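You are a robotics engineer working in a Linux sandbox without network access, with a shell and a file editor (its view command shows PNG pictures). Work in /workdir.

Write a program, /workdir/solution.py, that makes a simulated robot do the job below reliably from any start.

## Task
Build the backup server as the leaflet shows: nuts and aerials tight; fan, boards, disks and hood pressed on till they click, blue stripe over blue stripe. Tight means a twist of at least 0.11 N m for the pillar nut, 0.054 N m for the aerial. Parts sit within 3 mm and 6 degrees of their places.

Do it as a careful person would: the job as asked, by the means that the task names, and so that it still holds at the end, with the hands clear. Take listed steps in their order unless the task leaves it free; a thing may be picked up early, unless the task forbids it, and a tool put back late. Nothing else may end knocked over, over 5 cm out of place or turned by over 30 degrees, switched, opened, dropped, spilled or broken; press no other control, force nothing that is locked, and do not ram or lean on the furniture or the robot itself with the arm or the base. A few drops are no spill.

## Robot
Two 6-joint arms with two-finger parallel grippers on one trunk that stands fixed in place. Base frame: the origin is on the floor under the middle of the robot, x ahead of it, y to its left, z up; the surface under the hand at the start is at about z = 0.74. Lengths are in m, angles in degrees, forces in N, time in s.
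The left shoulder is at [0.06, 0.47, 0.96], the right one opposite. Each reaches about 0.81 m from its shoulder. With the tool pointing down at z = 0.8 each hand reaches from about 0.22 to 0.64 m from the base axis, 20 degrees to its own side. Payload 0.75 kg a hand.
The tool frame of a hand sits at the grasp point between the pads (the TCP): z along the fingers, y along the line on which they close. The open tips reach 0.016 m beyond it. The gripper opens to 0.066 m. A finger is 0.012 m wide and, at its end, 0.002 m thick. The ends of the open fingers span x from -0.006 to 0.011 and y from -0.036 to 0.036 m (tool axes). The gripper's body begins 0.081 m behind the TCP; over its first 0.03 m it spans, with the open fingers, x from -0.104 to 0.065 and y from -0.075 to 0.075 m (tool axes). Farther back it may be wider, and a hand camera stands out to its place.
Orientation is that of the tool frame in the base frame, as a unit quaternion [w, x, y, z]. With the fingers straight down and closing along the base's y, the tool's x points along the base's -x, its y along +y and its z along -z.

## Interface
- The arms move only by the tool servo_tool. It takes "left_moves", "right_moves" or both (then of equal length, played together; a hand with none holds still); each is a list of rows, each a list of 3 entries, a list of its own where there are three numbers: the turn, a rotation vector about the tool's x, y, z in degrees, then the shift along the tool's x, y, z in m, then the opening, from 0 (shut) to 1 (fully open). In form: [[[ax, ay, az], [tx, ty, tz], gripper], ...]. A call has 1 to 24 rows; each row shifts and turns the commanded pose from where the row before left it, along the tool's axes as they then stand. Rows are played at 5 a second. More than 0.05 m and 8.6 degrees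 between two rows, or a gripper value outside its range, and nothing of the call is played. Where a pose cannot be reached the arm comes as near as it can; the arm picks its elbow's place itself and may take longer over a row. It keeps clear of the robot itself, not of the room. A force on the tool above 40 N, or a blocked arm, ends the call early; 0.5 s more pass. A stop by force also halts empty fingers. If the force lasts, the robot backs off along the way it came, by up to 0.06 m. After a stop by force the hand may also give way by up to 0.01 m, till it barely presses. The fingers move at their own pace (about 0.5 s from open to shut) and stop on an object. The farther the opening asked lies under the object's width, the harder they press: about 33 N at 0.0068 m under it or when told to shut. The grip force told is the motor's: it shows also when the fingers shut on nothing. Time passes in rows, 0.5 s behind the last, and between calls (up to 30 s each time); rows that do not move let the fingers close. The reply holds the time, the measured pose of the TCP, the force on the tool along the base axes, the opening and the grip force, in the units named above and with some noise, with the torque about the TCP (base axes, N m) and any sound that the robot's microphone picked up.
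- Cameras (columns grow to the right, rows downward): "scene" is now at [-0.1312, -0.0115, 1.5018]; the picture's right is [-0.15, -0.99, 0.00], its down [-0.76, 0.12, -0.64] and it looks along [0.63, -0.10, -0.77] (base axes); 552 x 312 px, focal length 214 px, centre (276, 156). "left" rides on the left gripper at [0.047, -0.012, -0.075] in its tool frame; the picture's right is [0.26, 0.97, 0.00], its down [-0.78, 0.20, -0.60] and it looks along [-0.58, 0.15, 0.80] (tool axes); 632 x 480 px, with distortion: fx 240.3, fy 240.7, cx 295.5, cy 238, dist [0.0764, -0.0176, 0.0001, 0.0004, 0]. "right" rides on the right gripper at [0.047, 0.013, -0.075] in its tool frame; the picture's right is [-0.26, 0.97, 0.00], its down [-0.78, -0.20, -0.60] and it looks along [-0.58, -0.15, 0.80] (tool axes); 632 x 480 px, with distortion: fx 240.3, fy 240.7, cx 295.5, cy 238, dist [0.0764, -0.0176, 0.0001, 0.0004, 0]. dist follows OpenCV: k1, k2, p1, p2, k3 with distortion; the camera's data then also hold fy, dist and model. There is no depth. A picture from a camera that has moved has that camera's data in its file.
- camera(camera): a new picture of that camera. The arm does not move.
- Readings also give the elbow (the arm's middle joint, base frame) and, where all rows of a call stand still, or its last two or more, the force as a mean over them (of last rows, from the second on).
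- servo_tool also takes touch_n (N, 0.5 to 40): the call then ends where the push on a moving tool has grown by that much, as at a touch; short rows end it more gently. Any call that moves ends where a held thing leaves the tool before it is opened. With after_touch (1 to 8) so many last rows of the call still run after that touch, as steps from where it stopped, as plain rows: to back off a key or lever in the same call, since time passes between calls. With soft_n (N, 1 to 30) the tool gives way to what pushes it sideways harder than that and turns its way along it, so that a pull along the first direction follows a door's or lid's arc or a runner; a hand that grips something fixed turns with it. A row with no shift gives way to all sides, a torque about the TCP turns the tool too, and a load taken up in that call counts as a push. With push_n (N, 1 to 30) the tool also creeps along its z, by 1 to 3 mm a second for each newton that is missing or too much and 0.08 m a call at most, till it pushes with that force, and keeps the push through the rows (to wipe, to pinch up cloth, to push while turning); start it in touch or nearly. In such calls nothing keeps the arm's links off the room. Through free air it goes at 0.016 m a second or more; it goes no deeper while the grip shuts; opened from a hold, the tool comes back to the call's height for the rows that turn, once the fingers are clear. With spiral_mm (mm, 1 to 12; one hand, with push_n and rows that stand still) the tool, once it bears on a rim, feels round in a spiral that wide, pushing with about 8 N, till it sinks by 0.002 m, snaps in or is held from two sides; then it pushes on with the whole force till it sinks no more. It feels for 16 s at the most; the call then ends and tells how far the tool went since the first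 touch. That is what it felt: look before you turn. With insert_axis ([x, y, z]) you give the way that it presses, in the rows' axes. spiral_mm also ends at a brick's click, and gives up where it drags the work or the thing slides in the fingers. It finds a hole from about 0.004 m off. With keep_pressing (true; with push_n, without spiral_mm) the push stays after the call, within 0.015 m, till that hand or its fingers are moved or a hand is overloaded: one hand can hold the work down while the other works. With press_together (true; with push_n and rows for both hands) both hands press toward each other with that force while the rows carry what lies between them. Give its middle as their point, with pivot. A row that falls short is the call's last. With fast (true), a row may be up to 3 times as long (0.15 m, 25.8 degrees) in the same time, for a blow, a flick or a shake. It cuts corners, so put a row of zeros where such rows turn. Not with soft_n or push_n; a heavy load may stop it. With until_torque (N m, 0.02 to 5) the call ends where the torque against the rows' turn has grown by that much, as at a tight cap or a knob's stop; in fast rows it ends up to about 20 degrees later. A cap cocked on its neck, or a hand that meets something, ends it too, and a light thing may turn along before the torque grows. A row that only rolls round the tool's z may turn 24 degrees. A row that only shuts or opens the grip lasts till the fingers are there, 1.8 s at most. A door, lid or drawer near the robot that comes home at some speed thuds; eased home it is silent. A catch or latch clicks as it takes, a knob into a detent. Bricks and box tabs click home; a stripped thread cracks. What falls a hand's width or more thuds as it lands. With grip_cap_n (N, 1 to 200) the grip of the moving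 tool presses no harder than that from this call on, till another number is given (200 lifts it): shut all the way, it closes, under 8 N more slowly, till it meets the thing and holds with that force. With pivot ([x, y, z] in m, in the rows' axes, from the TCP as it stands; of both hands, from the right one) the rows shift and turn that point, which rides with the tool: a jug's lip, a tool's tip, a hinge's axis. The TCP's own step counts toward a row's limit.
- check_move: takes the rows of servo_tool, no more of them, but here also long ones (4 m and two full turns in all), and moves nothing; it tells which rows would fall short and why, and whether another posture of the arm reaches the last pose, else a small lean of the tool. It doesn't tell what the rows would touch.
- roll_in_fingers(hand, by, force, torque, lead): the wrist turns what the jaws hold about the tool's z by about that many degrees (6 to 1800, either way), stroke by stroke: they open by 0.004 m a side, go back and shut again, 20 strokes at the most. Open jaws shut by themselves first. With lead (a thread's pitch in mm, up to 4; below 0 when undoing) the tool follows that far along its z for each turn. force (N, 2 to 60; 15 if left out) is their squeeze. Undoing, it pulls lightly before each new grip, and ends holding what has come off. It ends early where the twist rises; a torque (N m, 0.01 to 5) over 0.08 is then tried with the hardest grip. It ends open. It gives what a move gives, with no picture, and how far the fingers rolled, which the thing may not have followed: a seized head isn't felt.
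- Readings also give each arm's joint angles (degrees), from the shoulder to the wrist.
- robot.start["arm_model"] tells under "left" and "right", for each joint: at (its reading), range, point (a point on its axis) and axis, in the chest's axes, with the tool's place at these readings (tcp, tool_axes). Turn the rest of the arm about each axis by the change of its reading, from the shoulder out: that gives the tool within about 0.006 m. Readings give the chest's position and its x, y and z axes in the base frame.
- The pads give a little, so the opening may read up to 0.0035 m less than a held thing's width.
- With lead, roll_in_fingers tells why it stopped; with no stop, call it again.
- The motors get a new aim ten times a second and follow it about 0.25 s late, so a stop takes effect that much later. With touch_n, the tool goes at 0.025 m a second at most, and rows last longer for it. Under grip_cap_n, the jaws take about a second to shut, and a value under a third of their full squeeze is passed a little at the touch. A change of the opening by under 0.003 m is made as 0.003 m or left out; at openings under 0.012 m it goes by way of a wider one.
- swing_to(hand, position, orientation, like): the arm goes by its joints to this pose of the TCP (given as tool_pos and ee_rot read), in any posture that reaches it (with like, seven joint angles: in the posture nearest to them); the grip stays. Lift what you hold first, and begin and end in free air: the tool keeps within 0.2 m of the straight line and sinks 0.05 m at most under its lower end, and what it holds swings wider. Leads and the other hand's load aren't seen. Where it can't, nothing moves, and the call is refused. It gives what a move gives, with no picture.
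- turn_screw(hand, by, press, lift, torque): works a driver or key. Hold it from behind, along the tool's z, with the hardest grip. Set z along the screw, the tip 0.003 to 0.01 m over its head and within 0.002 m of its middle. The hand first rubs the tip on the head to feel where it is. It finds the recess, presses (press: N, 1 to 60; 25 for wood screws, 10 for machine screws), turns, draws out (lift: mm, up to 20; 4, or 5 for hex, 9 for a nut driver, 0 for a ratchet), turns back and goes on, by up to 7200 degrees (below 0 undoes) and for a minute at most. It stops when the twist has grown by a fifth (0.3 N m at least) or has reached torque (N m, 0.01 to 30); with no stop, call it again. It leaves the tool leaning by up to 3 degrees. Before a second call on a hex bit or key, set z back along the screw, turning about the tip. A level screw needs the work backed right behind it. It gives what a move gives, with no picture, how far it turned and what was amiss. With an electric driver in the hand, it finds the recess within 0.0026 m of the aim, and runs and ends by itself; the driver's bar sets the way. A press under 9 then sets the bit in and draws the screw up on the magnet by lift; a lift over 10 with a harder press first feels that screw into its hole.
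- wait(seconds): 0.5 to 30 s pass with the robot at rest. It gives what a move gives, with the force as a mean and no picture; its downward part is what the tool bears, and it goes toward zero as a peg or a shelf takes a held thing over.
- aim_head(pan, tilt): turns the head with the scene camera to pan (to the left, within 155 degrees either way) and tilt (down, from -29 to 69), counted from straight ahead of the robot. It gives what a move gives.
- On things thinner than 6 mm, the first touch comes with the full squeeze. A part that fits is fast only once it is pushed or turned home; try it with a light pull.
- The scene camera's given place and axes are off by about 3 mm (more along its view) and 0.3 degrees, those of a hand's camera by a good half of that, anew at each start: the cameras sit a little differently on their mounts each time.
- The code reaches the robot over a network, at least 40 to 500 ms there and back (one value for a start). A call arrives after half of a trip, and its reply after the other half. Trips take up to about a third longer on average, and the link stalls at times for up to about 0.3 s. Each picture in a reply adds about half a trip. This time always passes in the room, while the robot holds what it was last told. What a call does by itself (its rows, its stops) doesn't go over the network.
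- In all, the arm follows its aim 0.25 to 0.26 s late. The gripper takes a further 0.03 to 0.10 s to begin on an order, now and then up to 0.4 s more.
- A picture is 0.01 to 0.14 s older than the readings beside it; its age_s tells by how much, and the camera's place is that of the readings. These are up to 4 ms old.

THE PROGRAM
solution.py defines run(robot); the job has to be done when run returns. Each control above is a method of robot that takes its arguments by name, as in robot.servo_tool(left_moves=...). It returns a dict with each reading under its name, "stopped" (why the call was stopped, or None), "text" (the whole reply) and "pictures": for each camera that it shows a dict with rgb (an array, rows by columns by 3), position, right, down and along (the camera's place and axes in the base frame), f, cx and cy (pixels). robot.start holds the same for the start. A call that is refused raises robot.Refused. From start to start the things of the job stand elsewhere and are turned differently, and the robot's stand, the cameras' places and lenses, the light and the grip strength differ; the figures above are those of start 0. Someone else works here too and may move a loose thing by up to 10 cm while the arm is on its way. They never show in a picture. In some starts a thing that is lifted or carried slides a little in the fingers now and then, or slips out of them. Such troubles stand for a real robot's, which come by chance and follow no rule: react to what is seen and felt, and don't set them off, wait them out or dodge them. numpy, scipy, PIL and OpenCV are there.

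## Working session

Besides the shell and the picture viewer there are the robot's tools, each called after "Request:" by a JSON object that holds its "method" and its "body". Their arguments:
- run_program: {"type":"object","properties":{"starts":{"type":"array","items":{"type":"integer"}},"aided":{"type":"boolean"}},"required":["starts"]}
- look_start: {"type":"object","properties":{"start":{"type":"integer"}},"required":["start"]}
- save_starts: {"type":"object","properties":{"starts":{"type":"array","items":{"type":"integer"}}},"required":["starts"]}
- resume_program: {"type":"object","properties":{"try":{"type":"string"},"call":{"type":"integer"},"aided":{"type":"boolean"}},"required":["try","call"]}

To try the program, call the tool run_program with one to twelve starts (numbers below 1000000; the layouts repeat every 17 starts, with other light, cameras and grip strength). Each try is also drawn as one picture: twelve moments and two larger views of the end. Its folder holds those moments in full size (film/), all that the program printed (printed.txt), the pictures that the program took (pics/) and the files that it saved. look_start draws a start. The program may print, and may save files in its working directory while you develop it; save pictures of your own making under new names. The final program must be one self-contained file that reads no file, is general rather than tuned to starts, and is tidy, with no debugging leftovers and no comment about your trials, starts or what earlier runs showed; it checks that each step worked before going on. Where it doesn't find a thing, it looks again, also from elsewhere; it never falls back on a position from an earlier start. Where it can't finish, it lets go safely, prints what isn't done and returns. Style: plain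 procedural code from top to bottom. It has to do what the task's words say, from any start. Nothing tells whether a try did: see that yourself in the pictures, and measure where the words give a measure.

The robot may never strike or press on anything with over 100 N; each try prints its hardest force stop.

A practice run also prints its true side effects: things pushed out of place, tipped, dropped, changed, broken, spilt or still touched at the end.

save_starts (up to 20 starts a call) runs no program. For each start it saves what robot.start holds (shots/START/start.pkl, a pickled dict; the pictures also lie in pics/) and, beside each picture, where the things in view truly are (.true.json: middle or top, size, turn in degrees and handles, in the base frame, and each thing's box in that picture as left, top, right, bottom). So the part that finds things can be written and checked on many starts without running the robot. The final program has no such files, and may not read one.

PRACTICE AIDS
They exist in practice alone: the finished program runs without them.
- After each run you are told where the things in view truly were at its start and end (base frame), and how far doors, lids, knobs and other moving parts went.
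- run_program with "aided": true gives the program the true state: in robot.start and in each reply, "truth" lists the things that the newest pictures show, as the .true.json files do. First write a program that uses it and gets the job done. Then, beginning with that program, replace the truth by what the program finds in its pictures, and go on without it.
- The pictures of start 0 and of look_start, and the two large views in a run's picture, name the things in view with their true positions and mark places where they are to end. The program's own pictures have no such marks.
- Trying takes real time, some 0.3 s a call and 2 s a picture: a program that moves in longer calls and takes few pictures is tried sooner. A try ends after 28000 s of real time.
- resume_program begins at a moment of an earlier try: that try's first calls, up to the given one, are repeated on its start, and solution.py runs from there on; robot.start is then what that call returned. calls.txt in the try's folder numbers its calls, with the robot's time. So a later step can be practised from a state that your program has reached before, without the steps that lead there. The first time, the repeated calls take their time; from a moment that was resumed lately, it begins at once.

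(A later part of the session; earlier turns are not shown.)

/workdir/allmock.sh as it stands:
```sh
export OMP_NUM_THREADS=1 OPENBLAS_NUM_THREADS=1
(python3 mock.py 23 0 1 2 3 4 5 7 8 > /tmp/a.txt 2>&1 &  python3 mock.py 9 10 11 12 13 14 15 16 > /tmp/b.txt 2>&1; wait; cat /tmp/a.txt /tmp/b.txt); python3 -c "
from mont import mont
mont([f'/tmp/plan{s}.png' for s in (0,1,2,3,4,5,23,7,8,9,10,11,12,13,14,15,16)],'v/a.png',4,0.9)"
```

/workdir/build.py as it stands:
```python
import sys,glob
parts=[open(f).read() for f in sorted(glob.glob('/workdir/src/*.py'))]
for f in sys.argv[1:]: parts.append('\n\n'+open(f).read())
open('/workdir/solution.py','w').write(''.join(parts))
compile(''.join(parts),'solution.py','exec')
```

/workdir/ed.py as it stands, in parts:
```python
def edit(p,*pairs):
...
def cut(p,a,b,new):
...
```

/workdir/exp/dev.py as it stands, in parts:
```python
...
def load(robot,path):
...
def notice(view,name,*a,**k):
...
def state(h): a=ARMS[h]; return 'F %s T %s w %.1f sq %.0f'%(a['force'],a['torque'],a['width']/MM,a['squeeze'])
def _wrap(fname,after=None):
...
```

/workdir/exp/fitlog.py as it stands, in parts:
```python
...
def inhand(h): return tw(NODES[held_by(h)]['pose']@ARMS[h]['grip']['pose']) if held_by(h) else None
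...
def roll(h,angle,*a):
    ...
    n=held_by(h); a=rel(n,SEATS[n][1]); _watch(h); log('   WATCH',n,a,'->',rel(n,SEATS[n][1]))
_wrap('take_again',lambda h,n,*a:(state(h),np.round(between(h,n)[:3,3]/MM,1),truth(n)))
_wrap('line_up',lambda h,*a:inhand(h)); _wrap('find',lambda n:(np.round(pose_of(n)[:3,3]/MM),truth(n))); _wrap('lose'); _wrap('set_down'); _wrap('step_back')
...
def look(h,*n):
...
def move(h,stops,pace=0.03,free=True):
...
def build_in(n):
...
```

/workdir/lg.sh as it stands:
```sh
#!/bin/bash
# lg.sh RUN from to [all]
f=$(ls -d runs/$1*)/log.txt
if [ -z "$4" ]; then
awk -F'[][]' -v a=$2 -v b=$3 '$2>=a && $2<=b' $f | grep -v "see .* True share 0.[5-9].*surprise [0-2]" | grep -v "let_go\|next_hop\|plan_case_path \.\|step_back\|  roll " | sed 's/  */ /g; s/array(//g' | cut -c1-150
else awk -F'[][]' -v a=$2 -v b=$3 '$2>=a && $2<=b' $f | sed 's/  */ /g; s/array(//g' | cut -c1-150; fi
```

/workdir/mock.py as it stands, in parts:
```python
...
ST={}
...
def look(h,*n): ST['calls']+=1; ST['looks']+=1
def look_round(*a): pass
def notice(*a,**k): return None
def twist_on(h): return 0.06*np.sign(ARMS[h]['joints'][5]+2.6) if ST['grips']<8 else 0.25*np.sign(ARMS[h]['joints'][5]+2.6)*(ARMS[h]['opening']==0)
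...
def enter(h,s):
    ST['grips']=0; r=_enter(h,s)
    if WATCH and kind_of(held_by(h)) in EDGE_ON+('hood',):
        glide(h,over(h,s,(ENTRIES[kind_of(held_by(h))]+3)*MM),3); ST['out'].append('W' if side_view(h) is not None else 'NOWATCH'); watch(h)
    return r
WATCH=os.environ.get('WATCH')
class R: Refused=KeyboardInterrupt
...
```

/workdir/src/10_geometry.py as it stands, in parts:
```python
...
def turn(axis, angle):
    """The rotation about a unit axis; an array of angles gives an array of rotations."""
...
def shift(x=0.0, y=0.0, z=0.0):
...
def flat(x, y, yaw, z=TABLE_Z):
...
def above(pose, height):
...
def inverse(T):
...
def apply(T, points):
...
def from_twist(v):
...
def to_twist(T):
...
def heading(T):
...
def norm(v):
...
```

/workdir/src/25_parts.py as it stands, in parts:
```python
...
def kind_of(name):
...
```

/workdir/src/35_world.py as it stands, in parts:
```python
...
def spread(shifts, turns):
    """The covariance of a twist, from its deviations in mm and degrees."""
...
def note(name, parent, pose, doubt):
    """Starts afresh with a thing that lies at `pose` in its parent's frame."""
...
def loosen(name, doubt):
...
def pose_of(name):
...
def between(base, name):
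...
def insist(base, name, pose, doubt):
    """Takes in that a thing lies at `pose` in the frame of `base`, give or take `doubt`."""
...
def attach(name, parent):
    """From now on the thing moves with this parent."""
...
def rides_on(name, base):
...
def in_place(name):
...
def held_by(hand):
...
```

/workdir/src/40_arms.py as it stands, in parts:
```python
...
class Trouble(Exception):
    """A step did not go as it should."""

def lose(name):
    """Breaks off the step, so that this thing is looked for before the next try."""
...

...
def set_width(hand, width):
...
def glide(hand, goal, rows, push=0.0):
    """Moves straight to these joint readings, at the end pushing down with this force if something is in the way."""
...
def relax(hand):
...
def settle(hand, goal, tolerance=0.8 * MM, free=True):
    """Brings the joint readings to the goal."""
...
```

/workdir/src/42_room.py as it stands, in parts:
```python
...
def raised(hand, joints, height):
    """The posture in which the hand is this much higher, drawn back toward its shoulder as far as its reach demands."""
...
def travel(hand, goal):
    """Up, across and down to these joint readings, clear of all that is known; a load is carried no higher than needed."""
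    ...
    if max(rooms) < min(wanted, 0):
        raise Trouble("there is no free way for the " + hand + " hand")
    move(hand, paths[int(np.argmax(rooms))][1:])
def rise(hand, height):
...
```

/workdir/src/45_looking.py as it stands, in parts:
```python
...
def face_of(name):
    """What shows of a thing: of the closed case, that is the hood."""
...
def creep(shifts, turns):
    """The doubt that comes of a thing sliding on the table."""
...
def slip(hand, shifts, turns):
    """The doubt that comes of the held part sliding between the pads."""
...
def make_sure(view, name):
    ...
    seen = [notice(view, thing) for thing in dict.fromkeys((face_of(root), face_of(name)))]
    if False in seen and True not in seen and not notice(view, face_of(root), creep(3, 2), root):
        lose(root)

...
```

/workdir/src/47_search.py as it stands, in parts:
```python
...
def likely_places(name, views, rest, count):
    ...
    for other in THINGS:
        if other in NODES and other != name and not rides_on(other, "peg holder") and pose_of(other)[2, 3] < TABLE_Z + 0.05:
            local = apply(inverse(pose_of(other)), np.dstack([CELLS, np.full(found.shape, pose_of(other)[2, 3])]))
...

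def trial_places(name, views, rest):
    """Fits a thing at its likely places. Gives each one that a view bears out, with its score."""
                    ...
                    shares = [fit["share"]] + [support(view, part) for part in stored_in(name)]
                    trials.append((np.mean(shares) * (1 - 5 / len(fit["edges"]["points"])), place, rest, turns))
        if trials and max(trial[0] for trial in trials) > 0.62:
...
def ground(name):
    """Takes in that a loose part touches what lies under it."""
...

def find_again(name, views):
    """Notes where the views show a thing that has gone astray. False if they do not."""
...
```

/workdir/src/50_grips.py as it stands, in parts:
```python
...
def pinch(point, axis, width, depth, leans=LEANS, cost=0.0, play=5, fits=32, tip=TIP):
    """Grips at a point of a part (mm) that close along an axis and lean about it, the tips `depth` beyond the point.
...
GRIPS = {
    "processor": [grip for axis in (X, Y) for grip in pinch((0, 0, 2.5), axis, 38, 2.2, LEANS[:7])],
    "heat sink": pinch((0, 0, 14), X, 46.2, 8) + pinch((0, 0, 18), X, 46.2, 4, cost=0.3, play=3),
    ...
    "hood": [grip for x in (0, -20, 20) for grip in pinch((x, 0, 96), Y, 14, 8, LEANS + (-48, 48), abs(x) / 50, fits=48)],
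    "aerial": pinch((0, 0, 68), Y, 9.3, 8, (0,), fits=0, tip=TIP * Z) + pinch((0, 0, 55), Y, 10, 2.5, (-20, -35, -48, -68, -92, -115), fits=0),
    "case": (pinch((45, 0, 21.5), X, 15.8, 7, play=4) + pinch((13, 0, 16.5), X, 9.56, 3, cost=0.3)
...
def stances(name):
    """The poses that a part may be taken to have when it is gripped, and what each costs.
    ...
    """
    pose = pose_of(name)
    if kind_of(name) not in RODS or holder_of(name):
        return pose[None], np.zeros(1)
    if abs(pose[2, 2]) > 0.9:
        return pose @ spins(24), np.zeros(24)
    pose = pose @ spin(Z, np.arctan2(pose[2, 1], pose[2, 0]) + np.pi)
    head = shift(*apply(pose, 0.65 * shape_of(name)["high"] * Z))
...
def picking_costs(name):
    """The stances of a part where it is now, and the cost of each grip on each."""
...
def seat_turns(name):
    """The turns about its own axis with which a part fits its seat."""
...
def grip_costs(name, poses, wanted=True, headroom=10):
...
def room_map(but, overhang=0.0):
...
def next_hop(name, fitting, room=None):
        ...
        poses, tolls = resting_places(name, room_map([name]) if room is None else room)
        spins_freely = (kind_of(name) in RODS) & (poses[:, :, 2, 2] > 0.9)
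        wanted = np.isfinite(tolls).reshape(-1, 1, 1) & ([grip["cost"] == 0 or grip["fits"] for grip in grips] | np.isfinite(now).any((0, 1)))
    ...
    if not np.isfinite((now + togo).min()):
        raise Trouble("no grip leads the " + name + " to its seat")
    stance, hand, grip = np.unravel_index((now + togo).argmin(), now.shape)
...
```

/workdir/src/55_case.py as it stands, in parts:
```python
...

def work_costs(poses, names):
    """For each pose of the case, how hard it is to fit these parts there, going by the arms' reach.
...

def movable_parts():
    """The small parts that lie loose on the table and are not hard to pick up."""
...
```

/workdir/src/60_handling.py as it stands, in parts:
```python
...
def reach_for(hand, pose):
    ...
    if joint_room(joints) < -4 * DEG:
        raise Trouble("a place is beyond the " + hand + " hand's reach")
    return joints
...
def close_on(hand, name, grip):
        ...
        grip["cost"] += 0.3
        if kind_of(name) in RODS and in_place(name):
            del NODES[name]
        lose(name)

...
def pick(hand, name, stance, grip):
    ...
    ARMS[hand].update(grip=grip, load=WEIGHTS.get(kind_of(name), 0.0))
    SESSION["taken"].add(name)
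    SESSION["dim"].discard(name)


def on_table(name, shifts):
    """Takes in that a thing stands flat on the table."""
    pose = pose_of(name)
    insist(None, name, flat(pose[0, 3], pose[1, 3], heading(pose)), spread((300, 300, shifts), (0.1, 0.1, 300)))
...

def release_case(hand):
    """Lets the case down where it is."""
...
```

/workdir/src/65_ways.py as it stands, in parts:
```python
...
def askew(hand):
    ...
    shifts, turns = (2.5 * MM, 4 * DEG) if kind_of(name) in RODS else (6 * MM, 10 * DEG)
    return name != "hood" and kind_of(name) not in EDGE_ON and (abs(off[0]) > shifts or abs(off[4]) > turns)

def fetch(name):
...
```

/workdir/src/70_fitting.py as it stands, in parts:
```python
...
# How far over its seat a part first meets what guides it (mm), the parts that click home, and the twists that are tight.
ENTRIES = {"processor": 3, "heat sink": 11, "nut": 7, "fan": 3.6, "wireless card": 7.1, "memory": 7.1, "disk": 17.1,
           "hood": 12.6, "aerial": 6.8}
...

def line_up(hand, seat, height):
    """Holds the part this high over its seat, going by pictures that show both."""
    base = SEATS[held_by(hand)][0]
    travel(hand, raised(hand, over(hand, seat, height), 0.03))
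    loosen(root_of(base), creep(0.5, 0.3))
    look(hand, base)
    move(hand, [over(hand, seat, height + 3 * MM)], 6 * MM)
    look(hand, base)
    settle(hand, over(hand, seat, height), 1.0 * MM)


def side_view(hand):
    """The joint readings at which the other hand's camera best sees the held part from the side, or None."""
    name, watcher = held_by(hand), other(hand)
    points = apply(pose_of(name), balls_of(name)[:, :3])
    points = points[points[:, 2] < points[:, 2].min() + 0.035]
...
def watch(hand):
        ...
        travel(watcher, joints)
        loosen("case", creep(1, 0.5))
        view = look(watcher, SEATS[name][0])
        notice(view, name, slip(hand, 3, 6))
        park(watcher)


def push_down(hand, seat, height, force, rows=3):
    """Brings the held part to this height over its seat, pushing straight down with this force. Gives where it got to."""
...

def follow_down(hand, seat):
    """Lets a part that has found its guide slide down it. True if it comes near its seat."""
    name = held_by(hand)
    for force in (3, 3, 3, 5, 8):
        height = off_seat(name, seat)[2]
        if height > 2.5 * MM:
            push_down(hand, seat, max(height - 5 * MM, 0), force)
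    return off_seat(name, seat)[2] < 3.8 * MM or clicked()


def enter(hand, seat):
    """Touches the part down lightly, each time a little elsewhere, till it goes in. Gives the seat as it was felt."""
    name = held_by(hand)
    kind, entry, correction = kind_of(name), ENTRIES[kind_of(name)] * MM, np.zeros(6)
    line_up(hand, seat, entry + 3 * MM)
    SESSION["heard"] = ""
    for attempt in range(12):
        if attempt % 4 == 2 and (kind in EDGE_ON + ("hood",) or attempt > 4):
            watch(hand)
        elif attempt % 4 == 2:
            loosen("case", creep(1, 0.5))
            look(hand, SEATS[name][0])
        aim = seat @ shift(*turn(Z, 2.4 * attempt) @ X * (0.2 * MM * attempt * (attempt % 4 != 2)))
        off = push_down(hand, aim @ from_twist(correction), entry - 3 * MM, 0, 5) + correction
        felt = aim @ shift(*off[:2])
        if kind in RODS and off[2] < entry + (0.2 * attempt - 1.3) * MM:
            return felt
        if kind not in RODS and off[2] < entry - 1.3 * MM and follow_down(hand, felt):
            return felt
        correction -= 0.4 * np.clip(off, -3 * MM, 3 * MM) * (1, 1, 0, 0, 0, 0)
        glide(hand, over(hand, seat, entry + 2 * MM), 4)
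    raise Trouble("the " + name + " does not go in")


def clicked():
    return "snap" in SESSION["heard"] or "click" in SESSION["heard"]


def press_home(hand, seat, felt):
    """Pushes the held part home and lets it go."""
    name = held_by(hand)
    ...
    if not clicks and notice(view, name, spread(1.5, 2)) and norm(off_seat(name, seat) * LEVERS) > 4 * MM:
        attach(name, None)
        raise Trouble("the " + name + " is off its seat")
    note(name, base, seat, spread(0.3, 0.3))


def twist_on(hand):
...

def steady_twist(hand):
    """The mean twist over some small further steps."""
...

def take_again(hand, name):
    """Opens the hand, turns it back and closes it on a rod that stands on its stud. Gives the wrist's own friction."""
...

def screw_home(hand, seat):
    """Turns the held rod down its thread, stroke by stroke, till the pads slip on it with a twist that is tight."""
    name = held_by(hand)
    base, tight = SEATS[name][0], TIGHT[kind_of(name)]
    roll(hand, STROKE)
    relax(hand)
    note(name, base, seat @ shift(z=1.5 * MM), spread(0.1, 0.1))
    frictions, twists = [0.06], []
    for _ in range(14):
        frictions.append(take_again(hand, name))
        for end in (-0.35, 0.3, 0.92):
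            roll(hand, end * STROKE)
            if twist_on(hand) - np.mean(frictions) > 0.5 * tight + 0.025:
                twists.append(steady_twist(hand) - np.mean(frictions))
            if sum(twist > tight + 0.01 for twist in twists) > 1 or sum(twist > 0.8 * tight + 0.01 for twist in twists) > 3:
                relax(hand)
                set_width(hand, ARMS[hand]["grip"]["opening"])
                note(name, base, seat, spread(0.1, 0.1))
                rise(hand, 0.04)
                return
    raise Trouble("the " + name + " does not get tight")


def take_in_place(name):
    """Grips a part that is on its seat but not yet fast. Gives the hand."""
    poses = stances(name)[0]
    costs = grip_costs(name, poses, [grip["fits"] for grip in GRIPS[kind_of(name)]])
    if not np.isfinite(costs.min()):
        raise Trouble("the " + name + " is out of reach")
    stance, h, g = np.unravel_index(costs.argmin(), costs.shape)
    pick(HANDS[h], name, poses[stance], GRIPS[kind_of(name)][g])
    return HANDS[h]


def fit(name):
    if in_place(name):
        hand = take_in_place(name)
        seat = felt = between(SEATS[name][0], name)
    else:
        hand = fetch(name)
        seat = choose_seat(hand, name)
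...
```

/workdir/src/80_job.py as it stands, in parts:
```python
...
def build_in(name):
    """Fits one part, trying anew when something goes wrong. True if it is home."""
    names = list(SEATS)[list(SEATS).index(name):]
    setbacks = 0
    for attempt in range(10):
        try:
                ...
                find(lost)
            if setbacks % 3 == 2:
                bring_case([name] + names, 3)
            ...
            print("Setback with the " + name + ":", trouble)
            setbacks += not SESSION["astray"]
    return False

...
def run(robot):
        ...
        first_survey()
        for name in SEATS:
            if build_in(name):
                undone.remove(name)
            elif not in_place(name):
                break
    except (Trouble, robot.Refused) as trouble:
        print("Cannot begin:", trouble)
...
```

```bash
cd /workdir && cat ed.py && cp -r src /tmp/src_e4 && cat > /tmp/e5.py <<'E'
from ed import *
edit('40_arms',
('''def lose(name):''','''class OutOfReach(Trouble):
    """A step cannot be done where things now stand."""


def lose(name):'''),
('''        attach(name, None)
        if name != "case":
            del NODES[name]
        lose(name)
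''','''        pose = pose_of(name)
        del NODES[name]
        if name == "case":
            note(name, None, flat(pose[0, 3], pose[1, 3], heading(pose)), creep(8, 4))
        lose(name)
'''))
edit('42_room',('raise Trouble("there is no free way','raise OutOfReach("there is no free way'))
edit('45_looking',
('''    if False in seen and True not in seen and not notice(view, face_of(root), creep(3, 2), root):
        lose(root)''','''    if False in seen and True not in seen and not any(notice(view, face_of(root), creep(*far), root) for far in ((3, 2), (8, 4))):
        lose(root)'''))
edit('47_search',
('''        if other in NODES and other != name and not rides_on(other, "peg holder") and pose_of(other)[2, 3] < TABLE_Z + 0.05:''',
 '''        if other in NODES and not rides_on(other, name) and pose_of(other)[2, 3] < TABLE_Z + 0.05:'''),
('''def trial_places(name, views, rest):''','''def has_twin(name):
    """True if a thing is noted just where another of its kind is known to be."""
    return any(kind_of(twin) == kind_of(name) and norm(between(twin, name)[:3, 3]) < 8 * MM
               for twin in THINGS if twin in NODES and twin != name)


def trial_places(name, views, rest):'''),
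('''                    trials.append((np.mean(shares) * (1 - 5 / len(fit["edges"]["points"])), place, rest, turns))''',
 '''                    score = np.mean(shares) * (1 - 5 / len(fit["edges"]["points"]))
                    trials.append((0 if has_twin(name) else score, place, rest, turns))'''))
edit('50_grips',
('pinch((0, 0, 2.5), axis, 38, 2.2, LEANS[:7])','pinch((0, 0, 2.5), axis, 38, 1.7, LEANS[:7])'),
('''    "aerial": pinch((0, 0, 68), Y, 9.3, 8, (0,), fits=0, tip=TIP * Z) + pinch((0, 0, 55), Y, 10, 2.5, (-20, -35, -48, -68, -92, -115), fits=0),''',
'''    "aerial": (pinch((0, 0, 68), Y, 9.3, 8, (0,), fits=0, tip=TIP * Z) + pinch((0, 0, 55), Y, 10, 8, (-20, -30, -40, -50), cost=0.3, fits=50)
               + pinch((0, 0, 55), Y, 10, 2.5, (-45, -68, -92, -115), fits=0)),'''),
('''        spins_freely = (kind''','''        tolls += norm(poses[..., :2, 3] - pose_of(name)[:2, 3])
        spins_freely = (kind'''),
('raise Trouble("no grip leads','raise OutOfReach("no grip leads'))
cut('55_case','def work_costs(','def movable_parts(','''def reach_costs(poses, hand, tools):
    """For each pose of the case, how hard it is for a hand to reach the best of these poses over it."""
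    wrists = [poses[:, :3, :3] @ apply(tool, -HAND_LENGTH * Z) + poses[:, :3, 3] for tool in tools]
    spare = 0.588 - norm(np.array(wrists) - SHOULDERS[hand]).min(0)
    return np.where(spare > 0, 0.5 * np.maximum(1 - spare / 0.025, 0) ** 2, 30)


def work_costs(poses, names):
    """For each pose of the case, how hard it is to fit these parts there, going by the arms' reach."""
    total = np.zeros(len(poses))
    for name in names:
        kind = kind_of(name)
        grips, seats = GRIPS[kind], above(in_case(name), HEADROOM.get(kind, 10) * MM) @ seat_turns(name)[::2 if kind in RODS else 1]
        now, toll = picking_costs(name)[1].min(0), HOP_TOLLS.get(kind, 1.2)
        now = np.minimum(now, np.minimum(toll + now.min(1, keepdims=True), toll + 1.3))
        total += np.min([now[h, i:i + 2].min() + 2 * np.sin(grips[i]["lean"] * DEG) ** 2 + reach_costs(poses, hand, seats @ grips[i]["pose"])
                         for i in range(0, len(grips), 2) if grips[i]["fits"] for h, hand in enumerate(HANDS)], axis=0)
        if kind == "aerial":
            total += np.min([reach_costs(poses, hand, seats[:1] @ grips[0]["pose"]) for hand in HANDS], axis=0)
    return total


''')
edit('60_handling',
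('raise Trouble("a place is beyond','raise OutOfReach("a place is beyond'),
('''        if kind_of(name) in RODS and in_place(name):
            del NODES[name]
''',''),
('''def release_case(hand):''','''def square_up(hand):
    """Presses the lower edge of the held card on the table. That sets it level and tells how far it has slid."""
    name = held_by(hand)
    poses, tolls = (v.reshape(-1, *v.shape[2:]) for v in resting_places(name, room_map([name])))
    costs = grip_costs(name, poses, [grip is ARMS[hand]["grip"] for grip in GRIPS[kind_of(name)]])[:, HANDS.index(hand)].min(1)
    target = poses[(costs + tolls + norm(poses[:, :2, 3] - pose_of(name)[:2, 3])).argmin()]
    travel(hand, raised(hand, holding(hand, target), 0.025))
    for height in np.arange(15, -6, -5) * MM:
        if pose_of(name)[2, 3] - TABLE_Z < height + 8 * MM or height > 14 * MM:
            glide(hand, holding(hand, above(target, height)), 3)
    for force in (12, 12, 2):
        glide(hand, holding(hand, above(target, pose_of(name)[2, 3] - TABLE_Z)), 2, force)
    loosen(name, spread((0.1, 0.1, 10), 0.1))
    insist(None, name, above(pose_of(name), TABLE_Z - pose_of(name)[2, 3]), spread((300, 300, 0.3), 300))


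def release_case(hand):'''))
edit('65_ways',
('''    return name != "hood" and kind_of(name) not in EDGE_ON and (abs(off[0]) > shifts or abs(off[4]) > turns)''',
'''    loose = name in ("heat sink", "fan") and abs(off[2]) > shifts
    return name != "hood" and (abs(off[0]) > shifts or abs(off[4]) > turns or loose)'''))
cut('70_fitting','def line_up(','def side_view(','')
edit('70_fitting',
('"processor": 3,','"processor": 3.5,'),
('''def push_down(''','''def line_up(hand, seat, height):
    """Holds the part this high over its seat, going by pictures that show both. The hood hides its seat from its own hand."""
    name = held_by(hand)
    bases = [] if name == "hood" else [SEATS[name][0]]
    travel(hand, raised(hand, over(hand, seat, height), 0.03))
    loosen("case", creep(0.5, 0.3))
    look(hand, *bases)
    if name == "hood":
        watch(hand)
    move(hand, [over(hand, seat, height + 3 * MM)], 6 * MM, free=kind_of(name) not in EDGE_ON)
    look(hand, *bases)
    settle(hand, over(hand, seat, height), 1.0 * MM)


def push_down('''),
('''        loosen("case", creep(1, 0.5))
        view = look(watcher, SEATS[name][0])
        notice(view, name, slip(hand, 3, 6))
''','''        notice(look(watcher, SEATS[name][0]), name, slip(hand, 1.5, 2))
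'''))
cut('70_fitting','def follow_down(','def clicked(','''def follow_down(hand, seat):
    """Lets a part that has found its guide slide down it. True if it comes near its seat."""
    name = held_by(hand)
    near = max(3.8, 0.4 * ENTRIES[kind_of(name)]) * MM
    for force in (3, 3, 3, 5, 8):
        height = off_seat(name, seat)[2]
        if height > near - 1 * MM:
            push_down(hand, seat, max(height - 5 * MM, 0), force)
    return off_seat(name, seat)[2] < near or clicked()


def caught(hand, seat):
    """Pulls lightly at the held rod. True if its stud holds it back."""
    name = held_by(hand)
    height = off_seat(name, seat)[2]
    push_down(hand, seat, height, 3)
    return push_down(hand, seat, height + 7 * MM, 0)[2] < height + 3.5 * MM


def enter(hand, seat):
    """Touches the part down lightly, each time a little elsewhere, till it goes in. Gives the seat as it was felt."""
    name = held_by(hand)
    kind, entry, correction = kind_of(name), ENTRIES[kind_of(name)] * MM, np.zeros(6)
    SESSION["heard"] = ""
    for attempt in range(12):
        if attempt % 6 == 3 and kind in EDGE_ON:
            square_up(hand)
        if attempt % 3 == 0:
            line_up(hand, seat, entry + 3 * MM)
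        aim = seat @ shift(*turn(Z, 2.4 * attempt) @ X * (0.25 * MM * attempt * (attempt % 3 > 0)))
        off = push_down(hand, aim @ from_twist(correction), entry - 3.5 * MM, 0, 5) + correction
        felt = aim @ shift(*off[:2])
        if kind in RODS and off[2] < entry + (0.2 * attempt - 1) * MM and caught(hand, felt):
            return felt
        if kind not in RODS and off[2] < entry - 1.3 * MM and follow_down(hand, felt):
            return felt
        correction -= 0.4 * np.clip(off, -3 * MM, 3 * MM) * (1, 1, 0, 0, 0, 0)
        glide(hand, over(hand, seat, entry + 2 * MM), 4)
    raise Trouble("the " + name + " does not go in")


''')
cut('70_fitting','def steady_twist(','def take_again(','''def lasting_twist(hand, idle, least):
    """Rolls on in small steps while the twist beyond `idle` stays over `least`. Gives the twists that it read."""
    twists = [twist_on(hand)]
    while len(twists) < 10 and np.mean(twists) - idle > least:
        roll(hand, ARMS[hand]["aim"][5] + 2.5 * DEG)
        twists.append(twist_on(hand))
    return twists


''')
s=open('src/70_fitting.py').read()
s=s[:s.index('def screw_home(')]+'''def screw_home(hand, seat):
    """Turns a rod down its thread, stroke by stroke, till the pads slip on it with a twist that is tight."""
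    name = held_by(hand)
    base, tight, idle = SEATS[name][0], TIGHT[kind_of(name)], [0.05] * 3
    relax(hand)
    note(name, base, seat @ shift(z=1.5 * MM), spread(0.1, 0.1))
    for _ in range(16):
        idle.append(take_again(hand, name))
        for end in np.linspace(-STROKE, STROKE - 20 * DEG, 5)[1:]:
            roll(hand, end)
            twists = lasting_twist(hand, np.mean(idle), 0.5 * tight + 0.01)
            if len(twists) == 10:
                break
            idle += twists
        if len(twists) == 10 and np.mean(twists[1:]) - np.mean(idle) > tight:
            relax(hand)
            set_width(hand, ARMS[hand]["grip"]["opening"])
            note(name, base, seat, spread(0.1, 0.1))
            rise(hand, 0.04)
            return
    raise Trouble("the " + name + " does not get tight")


def take_in_place(name):
    """Grips a part that is on its seat but not yet fast; a rod is gripped along its axis. Gives the hand."""
    poses, grips = stances(name)[0], GRIPS[kind_of(name)]
    costs = grip_costs(name, poses, [grip["fits"] and not (kind_of(name) in RODS and grip["lean"]) for grip in grips])
    if not np.isfinite(costs.min()):
        raise OutOfReach("the " + name + " is out of reach")
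    stance, h, g = np.unravel_index(costs.argmin(), costs.shape)
    pick(HANDS[h], name, poses[stance], grips[g])
    return HANDS[h]


def fit(name):
    """Brings a part to its seat and makes it fast there. A rod that was set on with a leaning hand is gripped anew."""
    base, rod = SEATS[name][0], kind_of(name) in RODS
    if not in_place(name):
        hand = fetch(name)
        seat = choose_seat(hand, name)
        felt = enter(hand, seat)
        if rod and ARMS[hand]["grip"]["lean"]:
            push_down(hand, felt, ENTRIES[kind_of(name)] * MM / 2, 0)
            let_go(hand, base)
            note(name, base, seat @ shift(z=2 * MM), spread(0.3, 0.3))
            rise(hand, 0.05)
        elif rod:
            push_down(hand, felt, ENTRIES[kind_of(name)] * MM / 2, 0)
            roll(hand, STROKE)
    if in_place(name):
        hand = take_in_place(name)
        seat = felt = choose_seat(hand, name) if rod else between(base, name)
    if rod:
        screw_home(hand, seat)
    else:
        press_home(hand, seat, felt)
'''
open('src/70_fitting.py','w').write(s)
edit('80_job',
('''    names = list(SEATS)[list(SEATS).index(name):]
    setbacks = 0
''','''    names, stuck = list(SEATS)[list(SEATS).index(name):], False
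'''),
('if setbacks % 3 == 2:','if stuck:'),
('''            setbacks += not SESSION["astray"]
''','''            stuck = isinstance(trouble, OutOfReach) and not stuck
'''),
('''        for name in SEATS:
            if build_in(name):
                undone.remove(name)
            elif not in_place(name):
                break
''','''        while undone and build_in(undone[0]):
            del undone[0]
'''))
E
PYTHONPATH=. python3 /tmp/e5.py && grep -n "take_in_place" -A8 src/70_fitting.py | head -40
```

```text
def edit(p,*pairs):
    import glob
    p=glob.glob('/workdir/src/'+p+'*')[0] if not p.startswith('/') else p
    s=open(p).read()
    for o,n in pairs:
        assert o in s,o
        s=s.replace(o,n)
    open(p,'w').write(s)
def cut(p,a,b,new):
    import glob
    p=glob.glob('/workdir/src/'+p+'*')[0] if not p.startswith('/') else p
    s=open(p).read(); i=s.index(a); j=s.index(b,i) if b else len(s)
    open(p,'w').write(s[:i]+new+s[j:])
204:def take_in_place(name):
205-    """Grips a part that is on its seat but not yet fast; a rod is gripped along its axis. Gives the hand."""
206-    poses, grips = stances(name)[0], GRIPS[kind_of(name)]
207-    costs = grip_costs(name, poses, [grip["fits"] and not (kind_of(name) in RODS and grip["lean"]) for grip in grips])
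208-    if not np.isfinite(costs.min()):
209-        raise OutOfReach("the " + name + " is out of reach")
210-    stance, h, g = np.unravel_index(costs.argmin(), costs.shape)
211-    pick(HANDS[h], name, poses[stance], grips[g])
212-    return HANDS[h]
--
231:        hand = take_in_place(name)
232-        seat = felt = choose_seat(hand, name) if rod else between(base, name)
233-    if rod:
234-        screw_home(hand, seat)
235-    else:
236-        press_home(hand, seat, felt)
```

```bash
cd /workdir && cat > /tmp/e6.py <<'E'
from ed import *
edit('70_fitting',
('def screw_home(hand, seat):','def screw_home(hand):'),
('''    base, tight, idle = SEATS[name][0], TIGHT[kind_of(name)], [0.05] * 3''','''    (base, seat), tight, idle = SEATS[name], TIGHT[kind_of(name)], [0.05] * 3'''))
cut('70_fitting','def fit(name):','','''def start_thread(hand, seat):
    """Gives a rod on its stud the first turns. A leaning hand cannot turn it, and leaves it there."""
    name = held_by(hand)
    push_down(hand, seat, ENTRIES[kind_of(name)] * MM / 2, 0)
    if not ARMS[hand]["grip"]["lean"]:
        roll(hand, STROKE)
        return
    let_go(hand, SEATS[name][0])
    note(name, SEATS[name][0], SEATS[name][1] @ shift(z=2 * MM), spread(0.3, 0.3))
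    rise(hand, 0.05)


def fit(name):
    """Brings a part to its seat and makes it fast there."""
    if not in_place(name):
        hand = fetch(name)
        seat = choose_seat(hand, name)
        felt = enter(hand, seat)
        if kind_of(name) in RODS:
            start_thread(hand, felt)
    if in_place(name):
        seat = felt = between(SEATS[name][0], name)
        hand = take_in_place(name)
    if kind_of(name) in RODS:
        screw_home(hand)
    else:
        press_home(hand, seat, felt)
''')
edit('47_search',
('''    SESSION["taken"].add(name)
    if kind_of(name) in RODS:
        ground(name)
    return True
''','''    SESSION["taken"].add(name)
    if name in SEATS and SEATS[name][0] in NODES and sits_on_seat(name):
        attach(name, SEATS[name][0])
    elif kind_of(name) in RODS:
        ground(name)
    return True
'''),
('''def find_again(name, views):''','''def sits_on_seat(name):
    """True if a part stands on its seat, whether fast or not."""
    offs = np.array([to_twist(pose) for pose in inverse(SEATS[name][1]) @ between(SEATS[name][0], name) @ seat_turns(name)])
    return norm(offs * (1, 1, 0.5, 0.02, 0.02, 0.01)).min() < 3.5 * MM


def find_again(name, views):'''))
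edit('/workdir/mock.py',('def look_round(*a): pass','def look_round(*a): pass\ndef caught(h,s): ST["calls"]+=2; return True'),
('''    if WATCH and kind_of(held_by(h)) in EDGE_ON+('hood',):
        glide(h,over(h,s,(ENTRIES[kind_of(held_by(h))]+3)*MM),3); ST['out'].append('W' if side_view(h) is not None else 'NOWATCH'); watch(h)
''','''    if WATCH and kind_of(held_by(h)) in EDGE_ON: square_up(h); line_up(h,s,0.02)
'''),
("WATCH=os.environ","_side=side_view\ndef side_view(h):\n    r=_side(h)\n    if r is None: ST['out'].append('NOWATCH')\n    return r\nWATCH=os.environ"))
edit('/workdir/exp/fitlog.py',("_wrap('take_again',","_wrap('square_up',lambda h:inhand(h)); _wrap('start_thread',lambda h,s:state(h)); _wrap('take_again',"))
E
PYTHONPATH=. python3 /tmp/e6.py; cat > exp/e_res.py <<'E'
def run(robot):
    load(robot,'/workdir/runs/042_start1/ck_done_hood.pkl')
    for n in ('aerial 1','aerial 2'): build_in(n)
    withdraw()
E
ls exp; grep -l "load(" exp/* | tail -3; python3 build.py exp/dev.py exp/fitlog.py exp/e_res.py; time python3 mock.py 1
```

```text
dev.py
e_aer.py
e_body.py
e_case.py
e_close.py
e_deck.py
e_fine.py
e_fit.py
e_noise.py
e_nut.py
e_nut2.py
e_nut3.py
e_res.py
e_slide.py
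e_two.py
fitlog.py
rollx.py
t_ctl.py
t_ctl2.py
t_ctl3.py
t_drag.py
t_survey.py
exp/e_nut2.py
exp/e_nut3.py
exp/e_res.py
1 heat:l0 v fan:l0 v case:r32@77 ->0.38,0.06,-112 proc:l-16 heat:l0 nut :r-52 v nut :l0 nut :r-82 v nut :r-44 v nut :l0 fan:l0 cards hood:r16 aeri:r-40 aeri:l0 aeri:r0 OK | calls 723 rows 3945 est 1367s cpu 58
real	0m58.570s
user	1m25.153s
sys	0m0.822s
```

```bash
cd /workdir && (nohup ./allmock.sh > /tmp/mock_all.txt 2>&1 &) ; sleep 1
```

```text
(no output)
```

Request:
{"method": "resume_program", "body": {"try": "042_start1", "call": 659, "aided": true}}

```text
start 1: the program ran to its end; ended at 1938 s after 438 calls; force stops 0; side effects: none; picture: runs/046_start1/film.png
truly, at the start (base frame, m): server case middle [0.557, -0.016, 0.757], turned -83.0 degrees; processor middle [0.338, -0.078, 0.764], turned -98.0 degrees; heat sink middle [0.387, 0.008, 0.753], turned -95.0 degrees; pillar nut middle [0.323, -0.147, 0.761], turned 60.0 degrees; pillar nut middle [0.353, -0.249, 0.747], turned -175.0 degrees; cooling fan middle [0.372, 0.125, 0.746], turned -19.0 degrees; memory module middle [0.462, 0.257, 0.769], turned -95.0 degrees; memory module middle [0.458, 0.213, 0.769], turned -95.0 degrees; wireless card middle [0.397, 0.241, 0.77], turned -95.0 degrees; hard disk middle [0.578, 0.247, 0.789], turned -95.0 degrees; hard disk middle [0.575, 0.203, 0.789], turned -95.0 degrees; server hood middle [0.524, -0.247, 0.792], turned 2.0 degrees; aerial middle [0.319, -0.214, 0.796], turned -98.0 degrees; aerial middle [0.312, -0.258, 0.796], turned -98.0 degrees; peg holder middle [0.326, -0.164, 0.751], turned -98.0 degrees; slotted holder middle [0.509, 0.231, 0.754], turned -95.0 degrees
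truly, at the end (base frame, m): server case middle [0.376, 0.056, 0.757], turned -122.0 degrees; server hood middle [0.376, 0.056, 0.802], turned -122.0 degrees; aerial middle [0.46, 0.092, 0.882], turned 105.0 degrees; aerial middle [0.38, -0.035, 0.882], turned -56.0 degrees; brown pizza box left front ear middle [0.378, 0.531, 0.741], turned to -0.0 degrees (shut 90.0, open 0.0); webcam middle [0.425, 0.375, 0.749], turned -6.0 degrees; brown pizza box left side middle [0.378, 0.638, 0.741], turned to -0.0 degrees (shut 90.0, open 0.0); brown pizza box inner wall middle [0.485, 0.474, 0.741], turned to -0.0 degrees (shut 90.0, open 0.0); brown pizza box wall top middle [0.485, 0.502, 0.741], turned to -0.0 degrees (shut 90.0, open 0.0); brown pizza box front wall middle [0.485, 0.531, 0.741], turned to -0.0 degrees (shut 90.0, open 0.0); brown pizza box middle [0.485, 0.638, 0.741], turned 0.0 degrees; usb hub middle [0.555, 0.38, 0.748], turned 5.0 degrees; brown pizza box left back ear middle [0.378, 0.745, 0.741], turned to 0.0 degrees (shut 90.0, open 0.0); peg holder middle [0.326, -0.165, 0.751], turned -98.0 degrees; brown pizza box right front ear middle [0.592, 0.531, 0.741], turned to -0.0 degrees (shut 90.0, open 0.0); slotted holder middle [0.509, 0.231, 0.754], turned -95.0 degrees
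truly, parts that move: brown pizza box left front ear turns from 90 (shut) to 0 (open) degrees: -0 at the start, -0 to -0 on the way, -0 at the end; brown pizza box left side turns from 90 (shut) to 0 (open) degrees: -0 at the start, -0 to -0 on the way, -0 at the end; brown pizza box inner wall turns from 90 (shut) to 0 (open) degrees: -0 at the start, -0 to -0 on the way, -0 at the end; brown pizza box wall top turns from 90 (shut) to 0 (open) degrees: -0 at the start, -0 to -0 on the way, -0 at the end; brown pizza box front wall turns from 90 (shut) to 0 (open) degrees: -0 at the start, -0 to -0 on the way, -0 at the end; brown pizza box left back ear turns from 90 (shut) to 0 (open) degrees: 0 at the start, 0 to 0 on the way, 0 at the end; brown pizza box right front ear turns from 90 (shut) to 0 (open) degrees: -0 at the start, -0 to -0 on the way, -0 at the end
[737] Setback with the aerial 1: the aerial 1 does not go in
[995] Setback with the aerial 2: the aerial 2 does not go in
```

```bash
cd /workdir; ./lg.sh 046_start1 659 860 | grep -v "see \|held " | cut -c1-150 | head -120
```

```text
[659] pick right aerial 1 [ 323 -215 754 -53 0] lean -40 w 10 at [ 0. 0. 55.]
[672] pick done 10s ('F [1.9 1.2 0. ] T [ 0.07 -0.02 0.05] w 8.6 sq 31', [-1.3, 0. , -0.7, -0. , -0. , -0. ]))
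[674] line_up right [-75 52 89 150 0] 0.0098
[679] line_up done 7s [-1.5 0.2 0.4 0.4 -0.7 0.3]
[680] push to 3.3 0N -> [-5. 1.2 7.6] [ 0.1 -1.2 0.5] F [2.6 5.4 5.2] T [-0.12 0.12 0.01] w 8.6 sq 31
[682] push to 3.3 0N -> [0.8 0.5 7.7] [-0.2 -0.4 0. ] F [ 4.4 6.6 -1.1] T [ 0.06 -0.02 0.08] w 8.6 sq 32
[684] push to 3.3 0N -> [1.9 0.8 7.6] [-0. -0.1 -0.1] F [ 5.9 11. 0.1] T [-0.1 0.04 0.04] w 8.6 sq 31
[685] line_up right [-75 52 89 150 0] 0.0098
[693] line_up done 7s [-1.6 0.1 0.4 0.3 -0.4 0.3]
[694] push to 3.3 0N -> [-0.5 1.4 3.6] [ 0.1 -0.4 -0.3] F [1.7 3. 8.2] T [-0.05 0.17 0.02] w 8.6 sq 31
[695] push to 3.6 3N -> [-0. 1.2 3.5] [ 0. 0.2 -0. ] F [-1.7 -1.3 5.9] T [0.11 0.08 0. ] w 8.6 sq 31
[696] push to 10.6 0N -> [-2.4 1.5 17.1] [ 0.2 -0.4 -0. ] F [ 6.1 9.7 -1.8] T [-0.03 0.09 -0.05] w 8.6 sq 31
[698] push to 3.3 0N -> [ 0.2 -1.2 7.7] [ 0.1 -0.5 0.3] F [ 3.6 3.5 -0.8] T [ 0.05 -0.06 0.04] w 8.6 sq 31
[700] push to 3.3 0N -> [-3.4 0.5 7.6] [-0.2 -1.1 0.4] F [-0.1 2.3 6.1] T [-0.08 -0.01 0.02] w 8.6 sq 31
[701] line_up right [-75 52 89 150 0] 0.0098
[709] line_up done 7s [-1.5 0.1 0.5 0.3 -0.5 0.2]
[710] push to 3.3 0N -> [0.7 0.8 6.1] [ 0. -0.4 0.2] F [ 6.5 12. 0. ] T [-0.03 -0.04 0.05] w 8.6 sq 31
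[711] push to 6.1 3N -> [0.3 1.4 3.5] [ 0. 0.2 -0.3] F [2.3 2.8 6.7] T [ 0.01 0.21 -0.06] w 8.6 sq 31
[712] push to 13.1 0N -> [ 0.3 -0.6 16.6] [ 0.2 -0.2 -0.3] F [ 1.7 4.8 -1.3] T [-0.01 0.05 -0.08] w 8.6 sq 31
[714] push to 3.3 0N -> [0.2 0.2 7.5] [ 0.2 -0.4 0.1] F [ 6.2 11.3 0.2] T [-0.08 0.03 0.06] w 8.6 sq 31
[716] push to 3.3 0N -> [-1.3 0.8 7.9] [ 0. -0.6 0.1] F [ 4.6 6. -0.5] T [-0.09 0.07 0.05] w 8.6 sq 31
[717] line_up right [-75 52 89 150 0] 0.0098
[725] line_up done 7s [-1.7 0.1 0.6 0.3 -0.3 0.2]
[726] push to 3.3 0N -> [ 0.2 -0.6 7.6] [ 0.1 -0.5 0.1] F [ 6.6 10.9 1.2] T [-0.11 -0.04 0.06] w 8.6 sq 31
[727] push to 7.6 3N -> [ 0.5 -0.4 7.5] [-0.3 0.1 0.3] F [-5.5 -8.4 4.5] T [ 0.03 -0.04 -0.04] w 8.6 sq 31
[728] push to 14.6 0N -> [ 1.5 -1.5 14.8] [ 0.2 0.3 -0.2] F [ 0.4 0.8 -2.4] T [ 0.08 -0.04 0. ] w 8.6 sq 31
[730] push to 3.3 0N -> [1. 3.1 7.2] [ 0.2 -0.5 -0. ] F [ 3.6 7.4 -1.5] T [ 0.03 -0.03 0.05] w 8.6 sq 31
[731] push to 7.2 3N -> [1.8 1.9 3.6] [0. 0.4 0.2] F [-5.1 -7.7 2.2] T [ 0.16 -0.15 -0.05] w 8.6 sq 31
[732] push to 14.2 0N -> [ 1.6 5. 15.1] [ 0.2 0.1 -0.2] F [ 2.9 5.1 -1.4] T [ 0.07 0.07 -0.01] w 8.6 sq 32
[734] push to 3.3 0N -> [-1.1 -2.8 7.9] [ 0.3 -0.5 -0.2] F [ 4.8 5.6 -0.6] T [-0.06 0.01 0.01] w 8.6 sq 31
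[735] push to 7.9 3N -> [-0.8 -3.6 7.4] [ 0. 0.2 -0.2] F [-6. -8.6 3.5] T [ 0.04 -0.06 -0.06] w 8.6 sq 31
[736] push to 14.9 0N -> [-0.5 -2.7 17.6] [ 0.3 -0.1 -0.3] F [-0.9 -0.6 -3.2] T [ 0.07 0. -0.05] w 8.6 sq 31
[737] PRINT Setback with the aerial 1: the aerial 1 does not go in
[737] CHECKPOINT setback1 call 737
[738] plan_case_path done 2s 
[738] put right [524 54 740 60 0]
[750] put done 18s F [ 3.7 3.2 -3.7] T [ 0.02 -0.07 0.03] w 19.8 sq 0
[750] draw_case .
[750] pick left case [ 375 79 741 -110 0] lean 0 w 14 at [ 0. 0. 105.]
[764] pick done 13s ('F [ 5.6 -6.1 0.5] T [ 0.31 0.16 -0.07] w 15.5 sq 31', [-1.4, 0. , 3. , -0. , -0.2, -0. ]))
[766] carrying [ 382.5 68.7 741.5 -113.7 0.3 -0.7] [-1.1 0.1 1.9 0.1 1.1 -0.6] load 5.0 F [-9.4 14.8 2.2] T [-0.15 -0.14 0.12] w 15.5 sq 31 true [0.38
[768] carrying [ 382.9 68.6 741.5 -113.8 0.2 -0.6] [-1.1 0.1 1.9 0. 1. -0.6] load 5.0 F [ 4.5 -2.8 -10.3] T [0.32 0.09 0.1 ] w 15.5 sq 31 true [0.382,
[773] draw_case done 25s ([ 5.7, 1.6, -0.1, -0. , 0. , -1. ]), 'true [0.382, 0.069, 0.757] yaw -114.0 tilt 0 est-true [ 2. -0. 1.]')
[773] pick left aerial 1 [525 57 740 -45 0] lean -20 w 10 at [ 0. 0. 55.]
[785] pick done 9s ('F [-4.4 4.5 0.8] T [-0.01 -0.01 0.01] w 9.0 sq 31', [ 0.2, -0. , -0.5, 0. , 0. , 0. ]))
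[787] line_up left [-75 52 89 180 0] 0.0098
[793] line_up done 8s [-0.5 -0. -1.9 0.5 0.4 -0.2]
[794] push to 3.3 0N -> [ 0.4 -0.3 4.7] [ 0.3 -0.3 0.2] F [ 1.2 -1.9 9.3] T [0.06 0.14 0. ] w 9.0 sq 31
[795] push to 4.7 3N -> [ 0.6 -0.3 4.8] [ 0. -0. -0.] F [ 6.6 -8.8 1.6] T [0.1 0.09 0. ] w 9.0 sq 32
[796] push to 11.7 0N -> [ 1.8 1.5 15.8] [-0.2 0.2 -0. ] F [-0.2 -1. -2.3] T [-0.01 0.01 0.06] w 9.0 sq 31
[798] push to 3.3 0N -> [0.6 2.6 8.6] [-0.5 -0. 0.2] F [ 2.9 -4.4 11.8] T [0.03 0.26 0. ] w 9.0 sq 31
[800] push to 3.3 0N -> [0.7 1.4 8.7] [-0.6 0.1 0. ] F [ 7.4 -8.6 3. ] T [ 0. 0.12 -0.03] w 9.0 sq 31
[801] line_up left [-75 52 89 180 0] 0.0098
[809] line_up done 9s [-0.7 -0. -2.1 0.2 -1.6 -0.1]
[810] push to 3.3 0N -> [-0.1 1.2 9. ] [-0.6 0.2 0.4] F [ 4.8 -6. 2.3] T [ 0.13 0.06 -0.04] w 9.0 sq 31
[812] push to 3.3 0N -> [2.2 1.1 9.2] [-0.9 0.4 0. ] F [ 7.3 -7.1 1.6] T [ 0. 0.1 -0.05] w 9.0 sq 32
[814] push to 3.3 0N -> [0.1 1.6 9.2] [-1.1 0.6 -0.2] F [ 1.5 -3.7 -0.5] T [-0.05 -0.06 -0.08] w 9.0 sq 31
[815] line_up left [-75 52 89 180 0] 0.0098
[821] line_up done 7s [-0.9 -0. -2.2 0.2 -1.5 -0.1]
[822] push to 3.3 0N -> [-0.5 -1.2 6.7] [-0.5 0.3 -0.1] F [ 5.8 -6.3 -1. ] T [-0.06 0.02 -0.01] w 9.0 sq 31
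[823] push to 6.7 3N -> [-0.1 -0.4 5.7] [0.1 0. 0.1] F [-5.2 6.8 2.1] T [-0.02 -0.09 0.03] w 9.0 sq 31
[824] push to 13.7 0N -> [ 1.5 -1. 15.3] [-0.4 0.1 0.1] F [ 0.7 -0.5 -2.8] T [-0.06 -0.04 0.02] w 9.0 sq 31
[826] push to 3.3 0N -> [0.9 1.2 9.6] [-0.7 0.5 -0.1] F [ 6.8 -8.1 1.5] T [-0.01 0.07 -0.02] w 9.0 sq 31
[828] push to 3.3 0N -> [-1.5 -2. 7.1] [-0.2 0.2 -0.2] F [ 6.4 -7.3 -0.3] T [ 0.07 -0.03 -0.07] w 9.0 sq 31
[829] push to 7.1 3N -> [-0.9 -1.5 5.8] [0.2 0.1 0.1] F [-1.6 2.1 3.9] T [ 0.05 0.12 -0.03] w 9.0 sq 31
[830] push to 14.1 0N -> [ 1.3 -1.1 17.6] [-0.2 0. -0. ] F [ 0.4 -1.1 -3. ] T [-0.12 -0.06 0.06] w 9.0 sq 31
[831] line_up left [-75 52 89 180 0] 0.0098
[837] line_up done 6s [-0.9 0.1 -2.1 0.5 -1.9 -0.2]
[838] push to 3.3 0N -> [-0.4 -0.3 5.8] [-0.5 0.3 0. ] F [ 7.4 -8.3 -0.9] T [0.11 0.07 0. ] w 9.0 sq 31
[839] push to 5.8 3N -> [-0.4 -0.2 5.7] [-0.1 0.1 -0.1] F [-6.2 7.1 3.6] T [-0.14 -0.02 0. ] w 9.0 sq 31
[840] push to 12.8 0N -> [ 0.9 -0.3 9.4] [ 0.1 0.1 -0.2] F [ 2.7 -3.5 -1. ] T [0.05 0.05 0.06] w 9.0 sq 31
[842] push to 3.3 0N -> [-1.5 1.3 9.5] [-0.6 0.2 -0.1] F [-4.5 2.7 7.8] T [-0.04 0.21 -0.05] w 9.0 sq 31
[844] push to 3.3 0N -> [-1.4 -1.6 5.9] [-0.5 0.5 -0.2] F [ 7.4 -8.3 0. ] T [ 0.04 0.13 -0.05] w 9.0 sq 31
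[845] push to 5.9 3N -> [-1.5 -1.6 5.9] [-0.1 0.2 0.1] F [-5.4 6.9 1.8] T [-0.09 0.02 0. ] w 9.0 sq 31
[846] push to 12.9 0N -> [-1.3 -1.5 8.8] [ 0.2 -0.2 0.1] F [-4.7 4.7 -0.6] T [-0.05 -0.02 0.04] w 9.0 sq 32
[846] start_thread left [-76 50 89 180 0]
[847] push to 3.4 0N -> [-0.9 -1.6 5.7] [-0.2 0.1 -0.1] F [ 4.5 -5.1 0.4] T [ 0.16 0.06 -0.01] w 9.0 sq 31
[850] start_thread done 4s F [ 0.2 -0.8 -2.5] T [-0.1 -0.05 0.03] w 19.8 sq 0
[850] pick left aerial 1 [ 460 120 840 -113 0] lean 0 w 9 at [ 0. 0. 68.]
[857] pick done 5s ('F [-2.9 2.5 2.1] T [-0.02 -0.09 0.01] w 8.3 sq 31', [ 0.1, 0. , -1.3, 0. , -0.1, 0. ]))
[858] take_again left aerial 1
```

```bash
cd /workdir && for f in runs/0{39,40,41,42}*/log.txt; do echo == $f; awk '/line_up (left|right) \[ *-33 +-?44/{p=1} /take_again/{p=0} p && (/line_up done/||/push to/)' $f | sed 's/  */ /g; s/array(//g; s/ T \[.*//' | cut -c1-110 | head -14; done; ./lg.sh 046_start1 858 1100 all | grep -h "  roll\| roll \|BUILT\|\] take_again [lr]\|PRINT" | awk '/take_again/{printf "\n"} /roll/{printf "%s:%s(%s) ", $3,$5,$7} /BUILT|PRINT/{print}'; cat /tmp/mock_all.txt
```

```text
== runs/039_start11/log.txt
== runs/040_start11/log.txt
== runs/041_start11/log.txt
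== runs/042_start0/log.txt
[411] line_up done 18s [-0.9 -0.1 1.9 -0.1 1.5 0. ]
[412] push to 4.0 2N -> [-0.5 -0.2 4.2] [ 0.1 -0.1 0. ] F [-0.7 2.9 6.9]
[633] line_up done 23s [-2.7 -0.1 3. -0.3 2.4 -0. ]
[634] push to 4.0 2N -> [-0.5 0.2 3.3] [-0.1 -0. 0.1] F [-3.2 5.3 6.1]
== runs/042_start1/log.txt
[253] line_up done 24s [-1.1 -0.1 -1.6 -0.1 0.7 0. ]
[254] push to 4.0 2N -> [-0.1 -0.4 3.9] [ 0.1 0. -0.1] F [-0.7 1.2 5. ]
[371] line_up done 20s [-0.7 -0.1 2.1 -0.2 1.3 -0. ]
[372] push to 4.0 2N -> [0.2 0.6 4.6] [ 0.1 -0.1 -0. ] F [ 1.7 -2.7 9.7]
== runs/042_start2/log.txt
[220] line_up done 19s [-0.4 -0.2 1.2 -0.3 1.2 -0. ]
[221] push to 4.0 2N -> [ 0.4 -0.3 5.8] [-0.1 -0. 0.1] F [ 4.4 -4.1 11. ]
[223] push to 4.0 2N -> [-1.3 1.4 5.7] [-0.1 0.2 -0.1] F [ 6.7 -7.8 0.9]
[343] line_up done 24s [-1.7 -0. 1.5 0. 2. -0. ]
[344] push to 4.0 2N -> [0. 0.7 3.8] [-0.3 0. 0.2] F [-1.1 1.2 5.5]
== runs/042_start3/log.txt

-155:-0.02(19.4) -82:0.05(7.9) -10:0.07(7.9) 62:0.06(7.9) 135:0.06(7.9) 
-155:-0.02(19.1) -82:0.01(7.9) -10:0.09(7.9) -8:0.09(7.9) -5:0.08(7.9) -3:0.08(7.9) -0:0.04(7.9) 62:0.08(7.9) 135:0.08(7.9) 
-155:-0.03(18.7) -82:0.05(8.3) -10:0.05(8.3) 62:0.07(8.3) 135:0.12(8.3) 138:0.09(7.9) 140:0.06(7.9) 
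-155:-0.03(19.1) -82:0.05(7.9) -10:0.06(7.9) 62:0.15(8.3) 65:0.16(8.3) 67:0.17(8.3) 70:0.19(8.3) 72:0.18(7.9) 75:0.19(7.9) 77:0.14(7.9) 80:0.13(8.3) 82:0.15(8.3) 85:0.18(8.3) [912] BUILT aerial 1 True calls 253 real 295 true [0.455, 0.125, 0.882] yaw -27.0 tilt 0 est-true [ 2. -0. -1.]
[995] PRINT Setback with the aerial 2: the aerial 2 does not go in
155:0.04(8.6) 
-155:-0.09(19.8) -82:0.07(7.9) -10:0.10(7.9) -8:0.09(7.9) 62:0.08(7.9) 135:0.05(7.9) 
-155:-0.06(19.1) -82:0.05(8.3) -10:0.06(8.3) 62:0.10(8.3) 135:0.10(8.3) 
-155:-0.06(19.1) -82:0.09(8.3) -10:0.06(8.3) 62:0.08(8.3) 135:0.16(8.3) 138:0.21(8.3) 140:0.24(8.3) 142:0.20(7.9) 145:0.22(7.9) 147:0.19(7.9) 150:0.13(8.3) 152:0.18(8.3) 155:0.16(8.3) 157:0.21(8.3) [1095] BUILT aerial 2 True calls 183 real 242 true [0.382, -0.033, 0.882] yaw -161.0 tilt 0 est-true [ 2. -0. -2.]
nohup: failed to run command './allmock.sh': Permission denied
```

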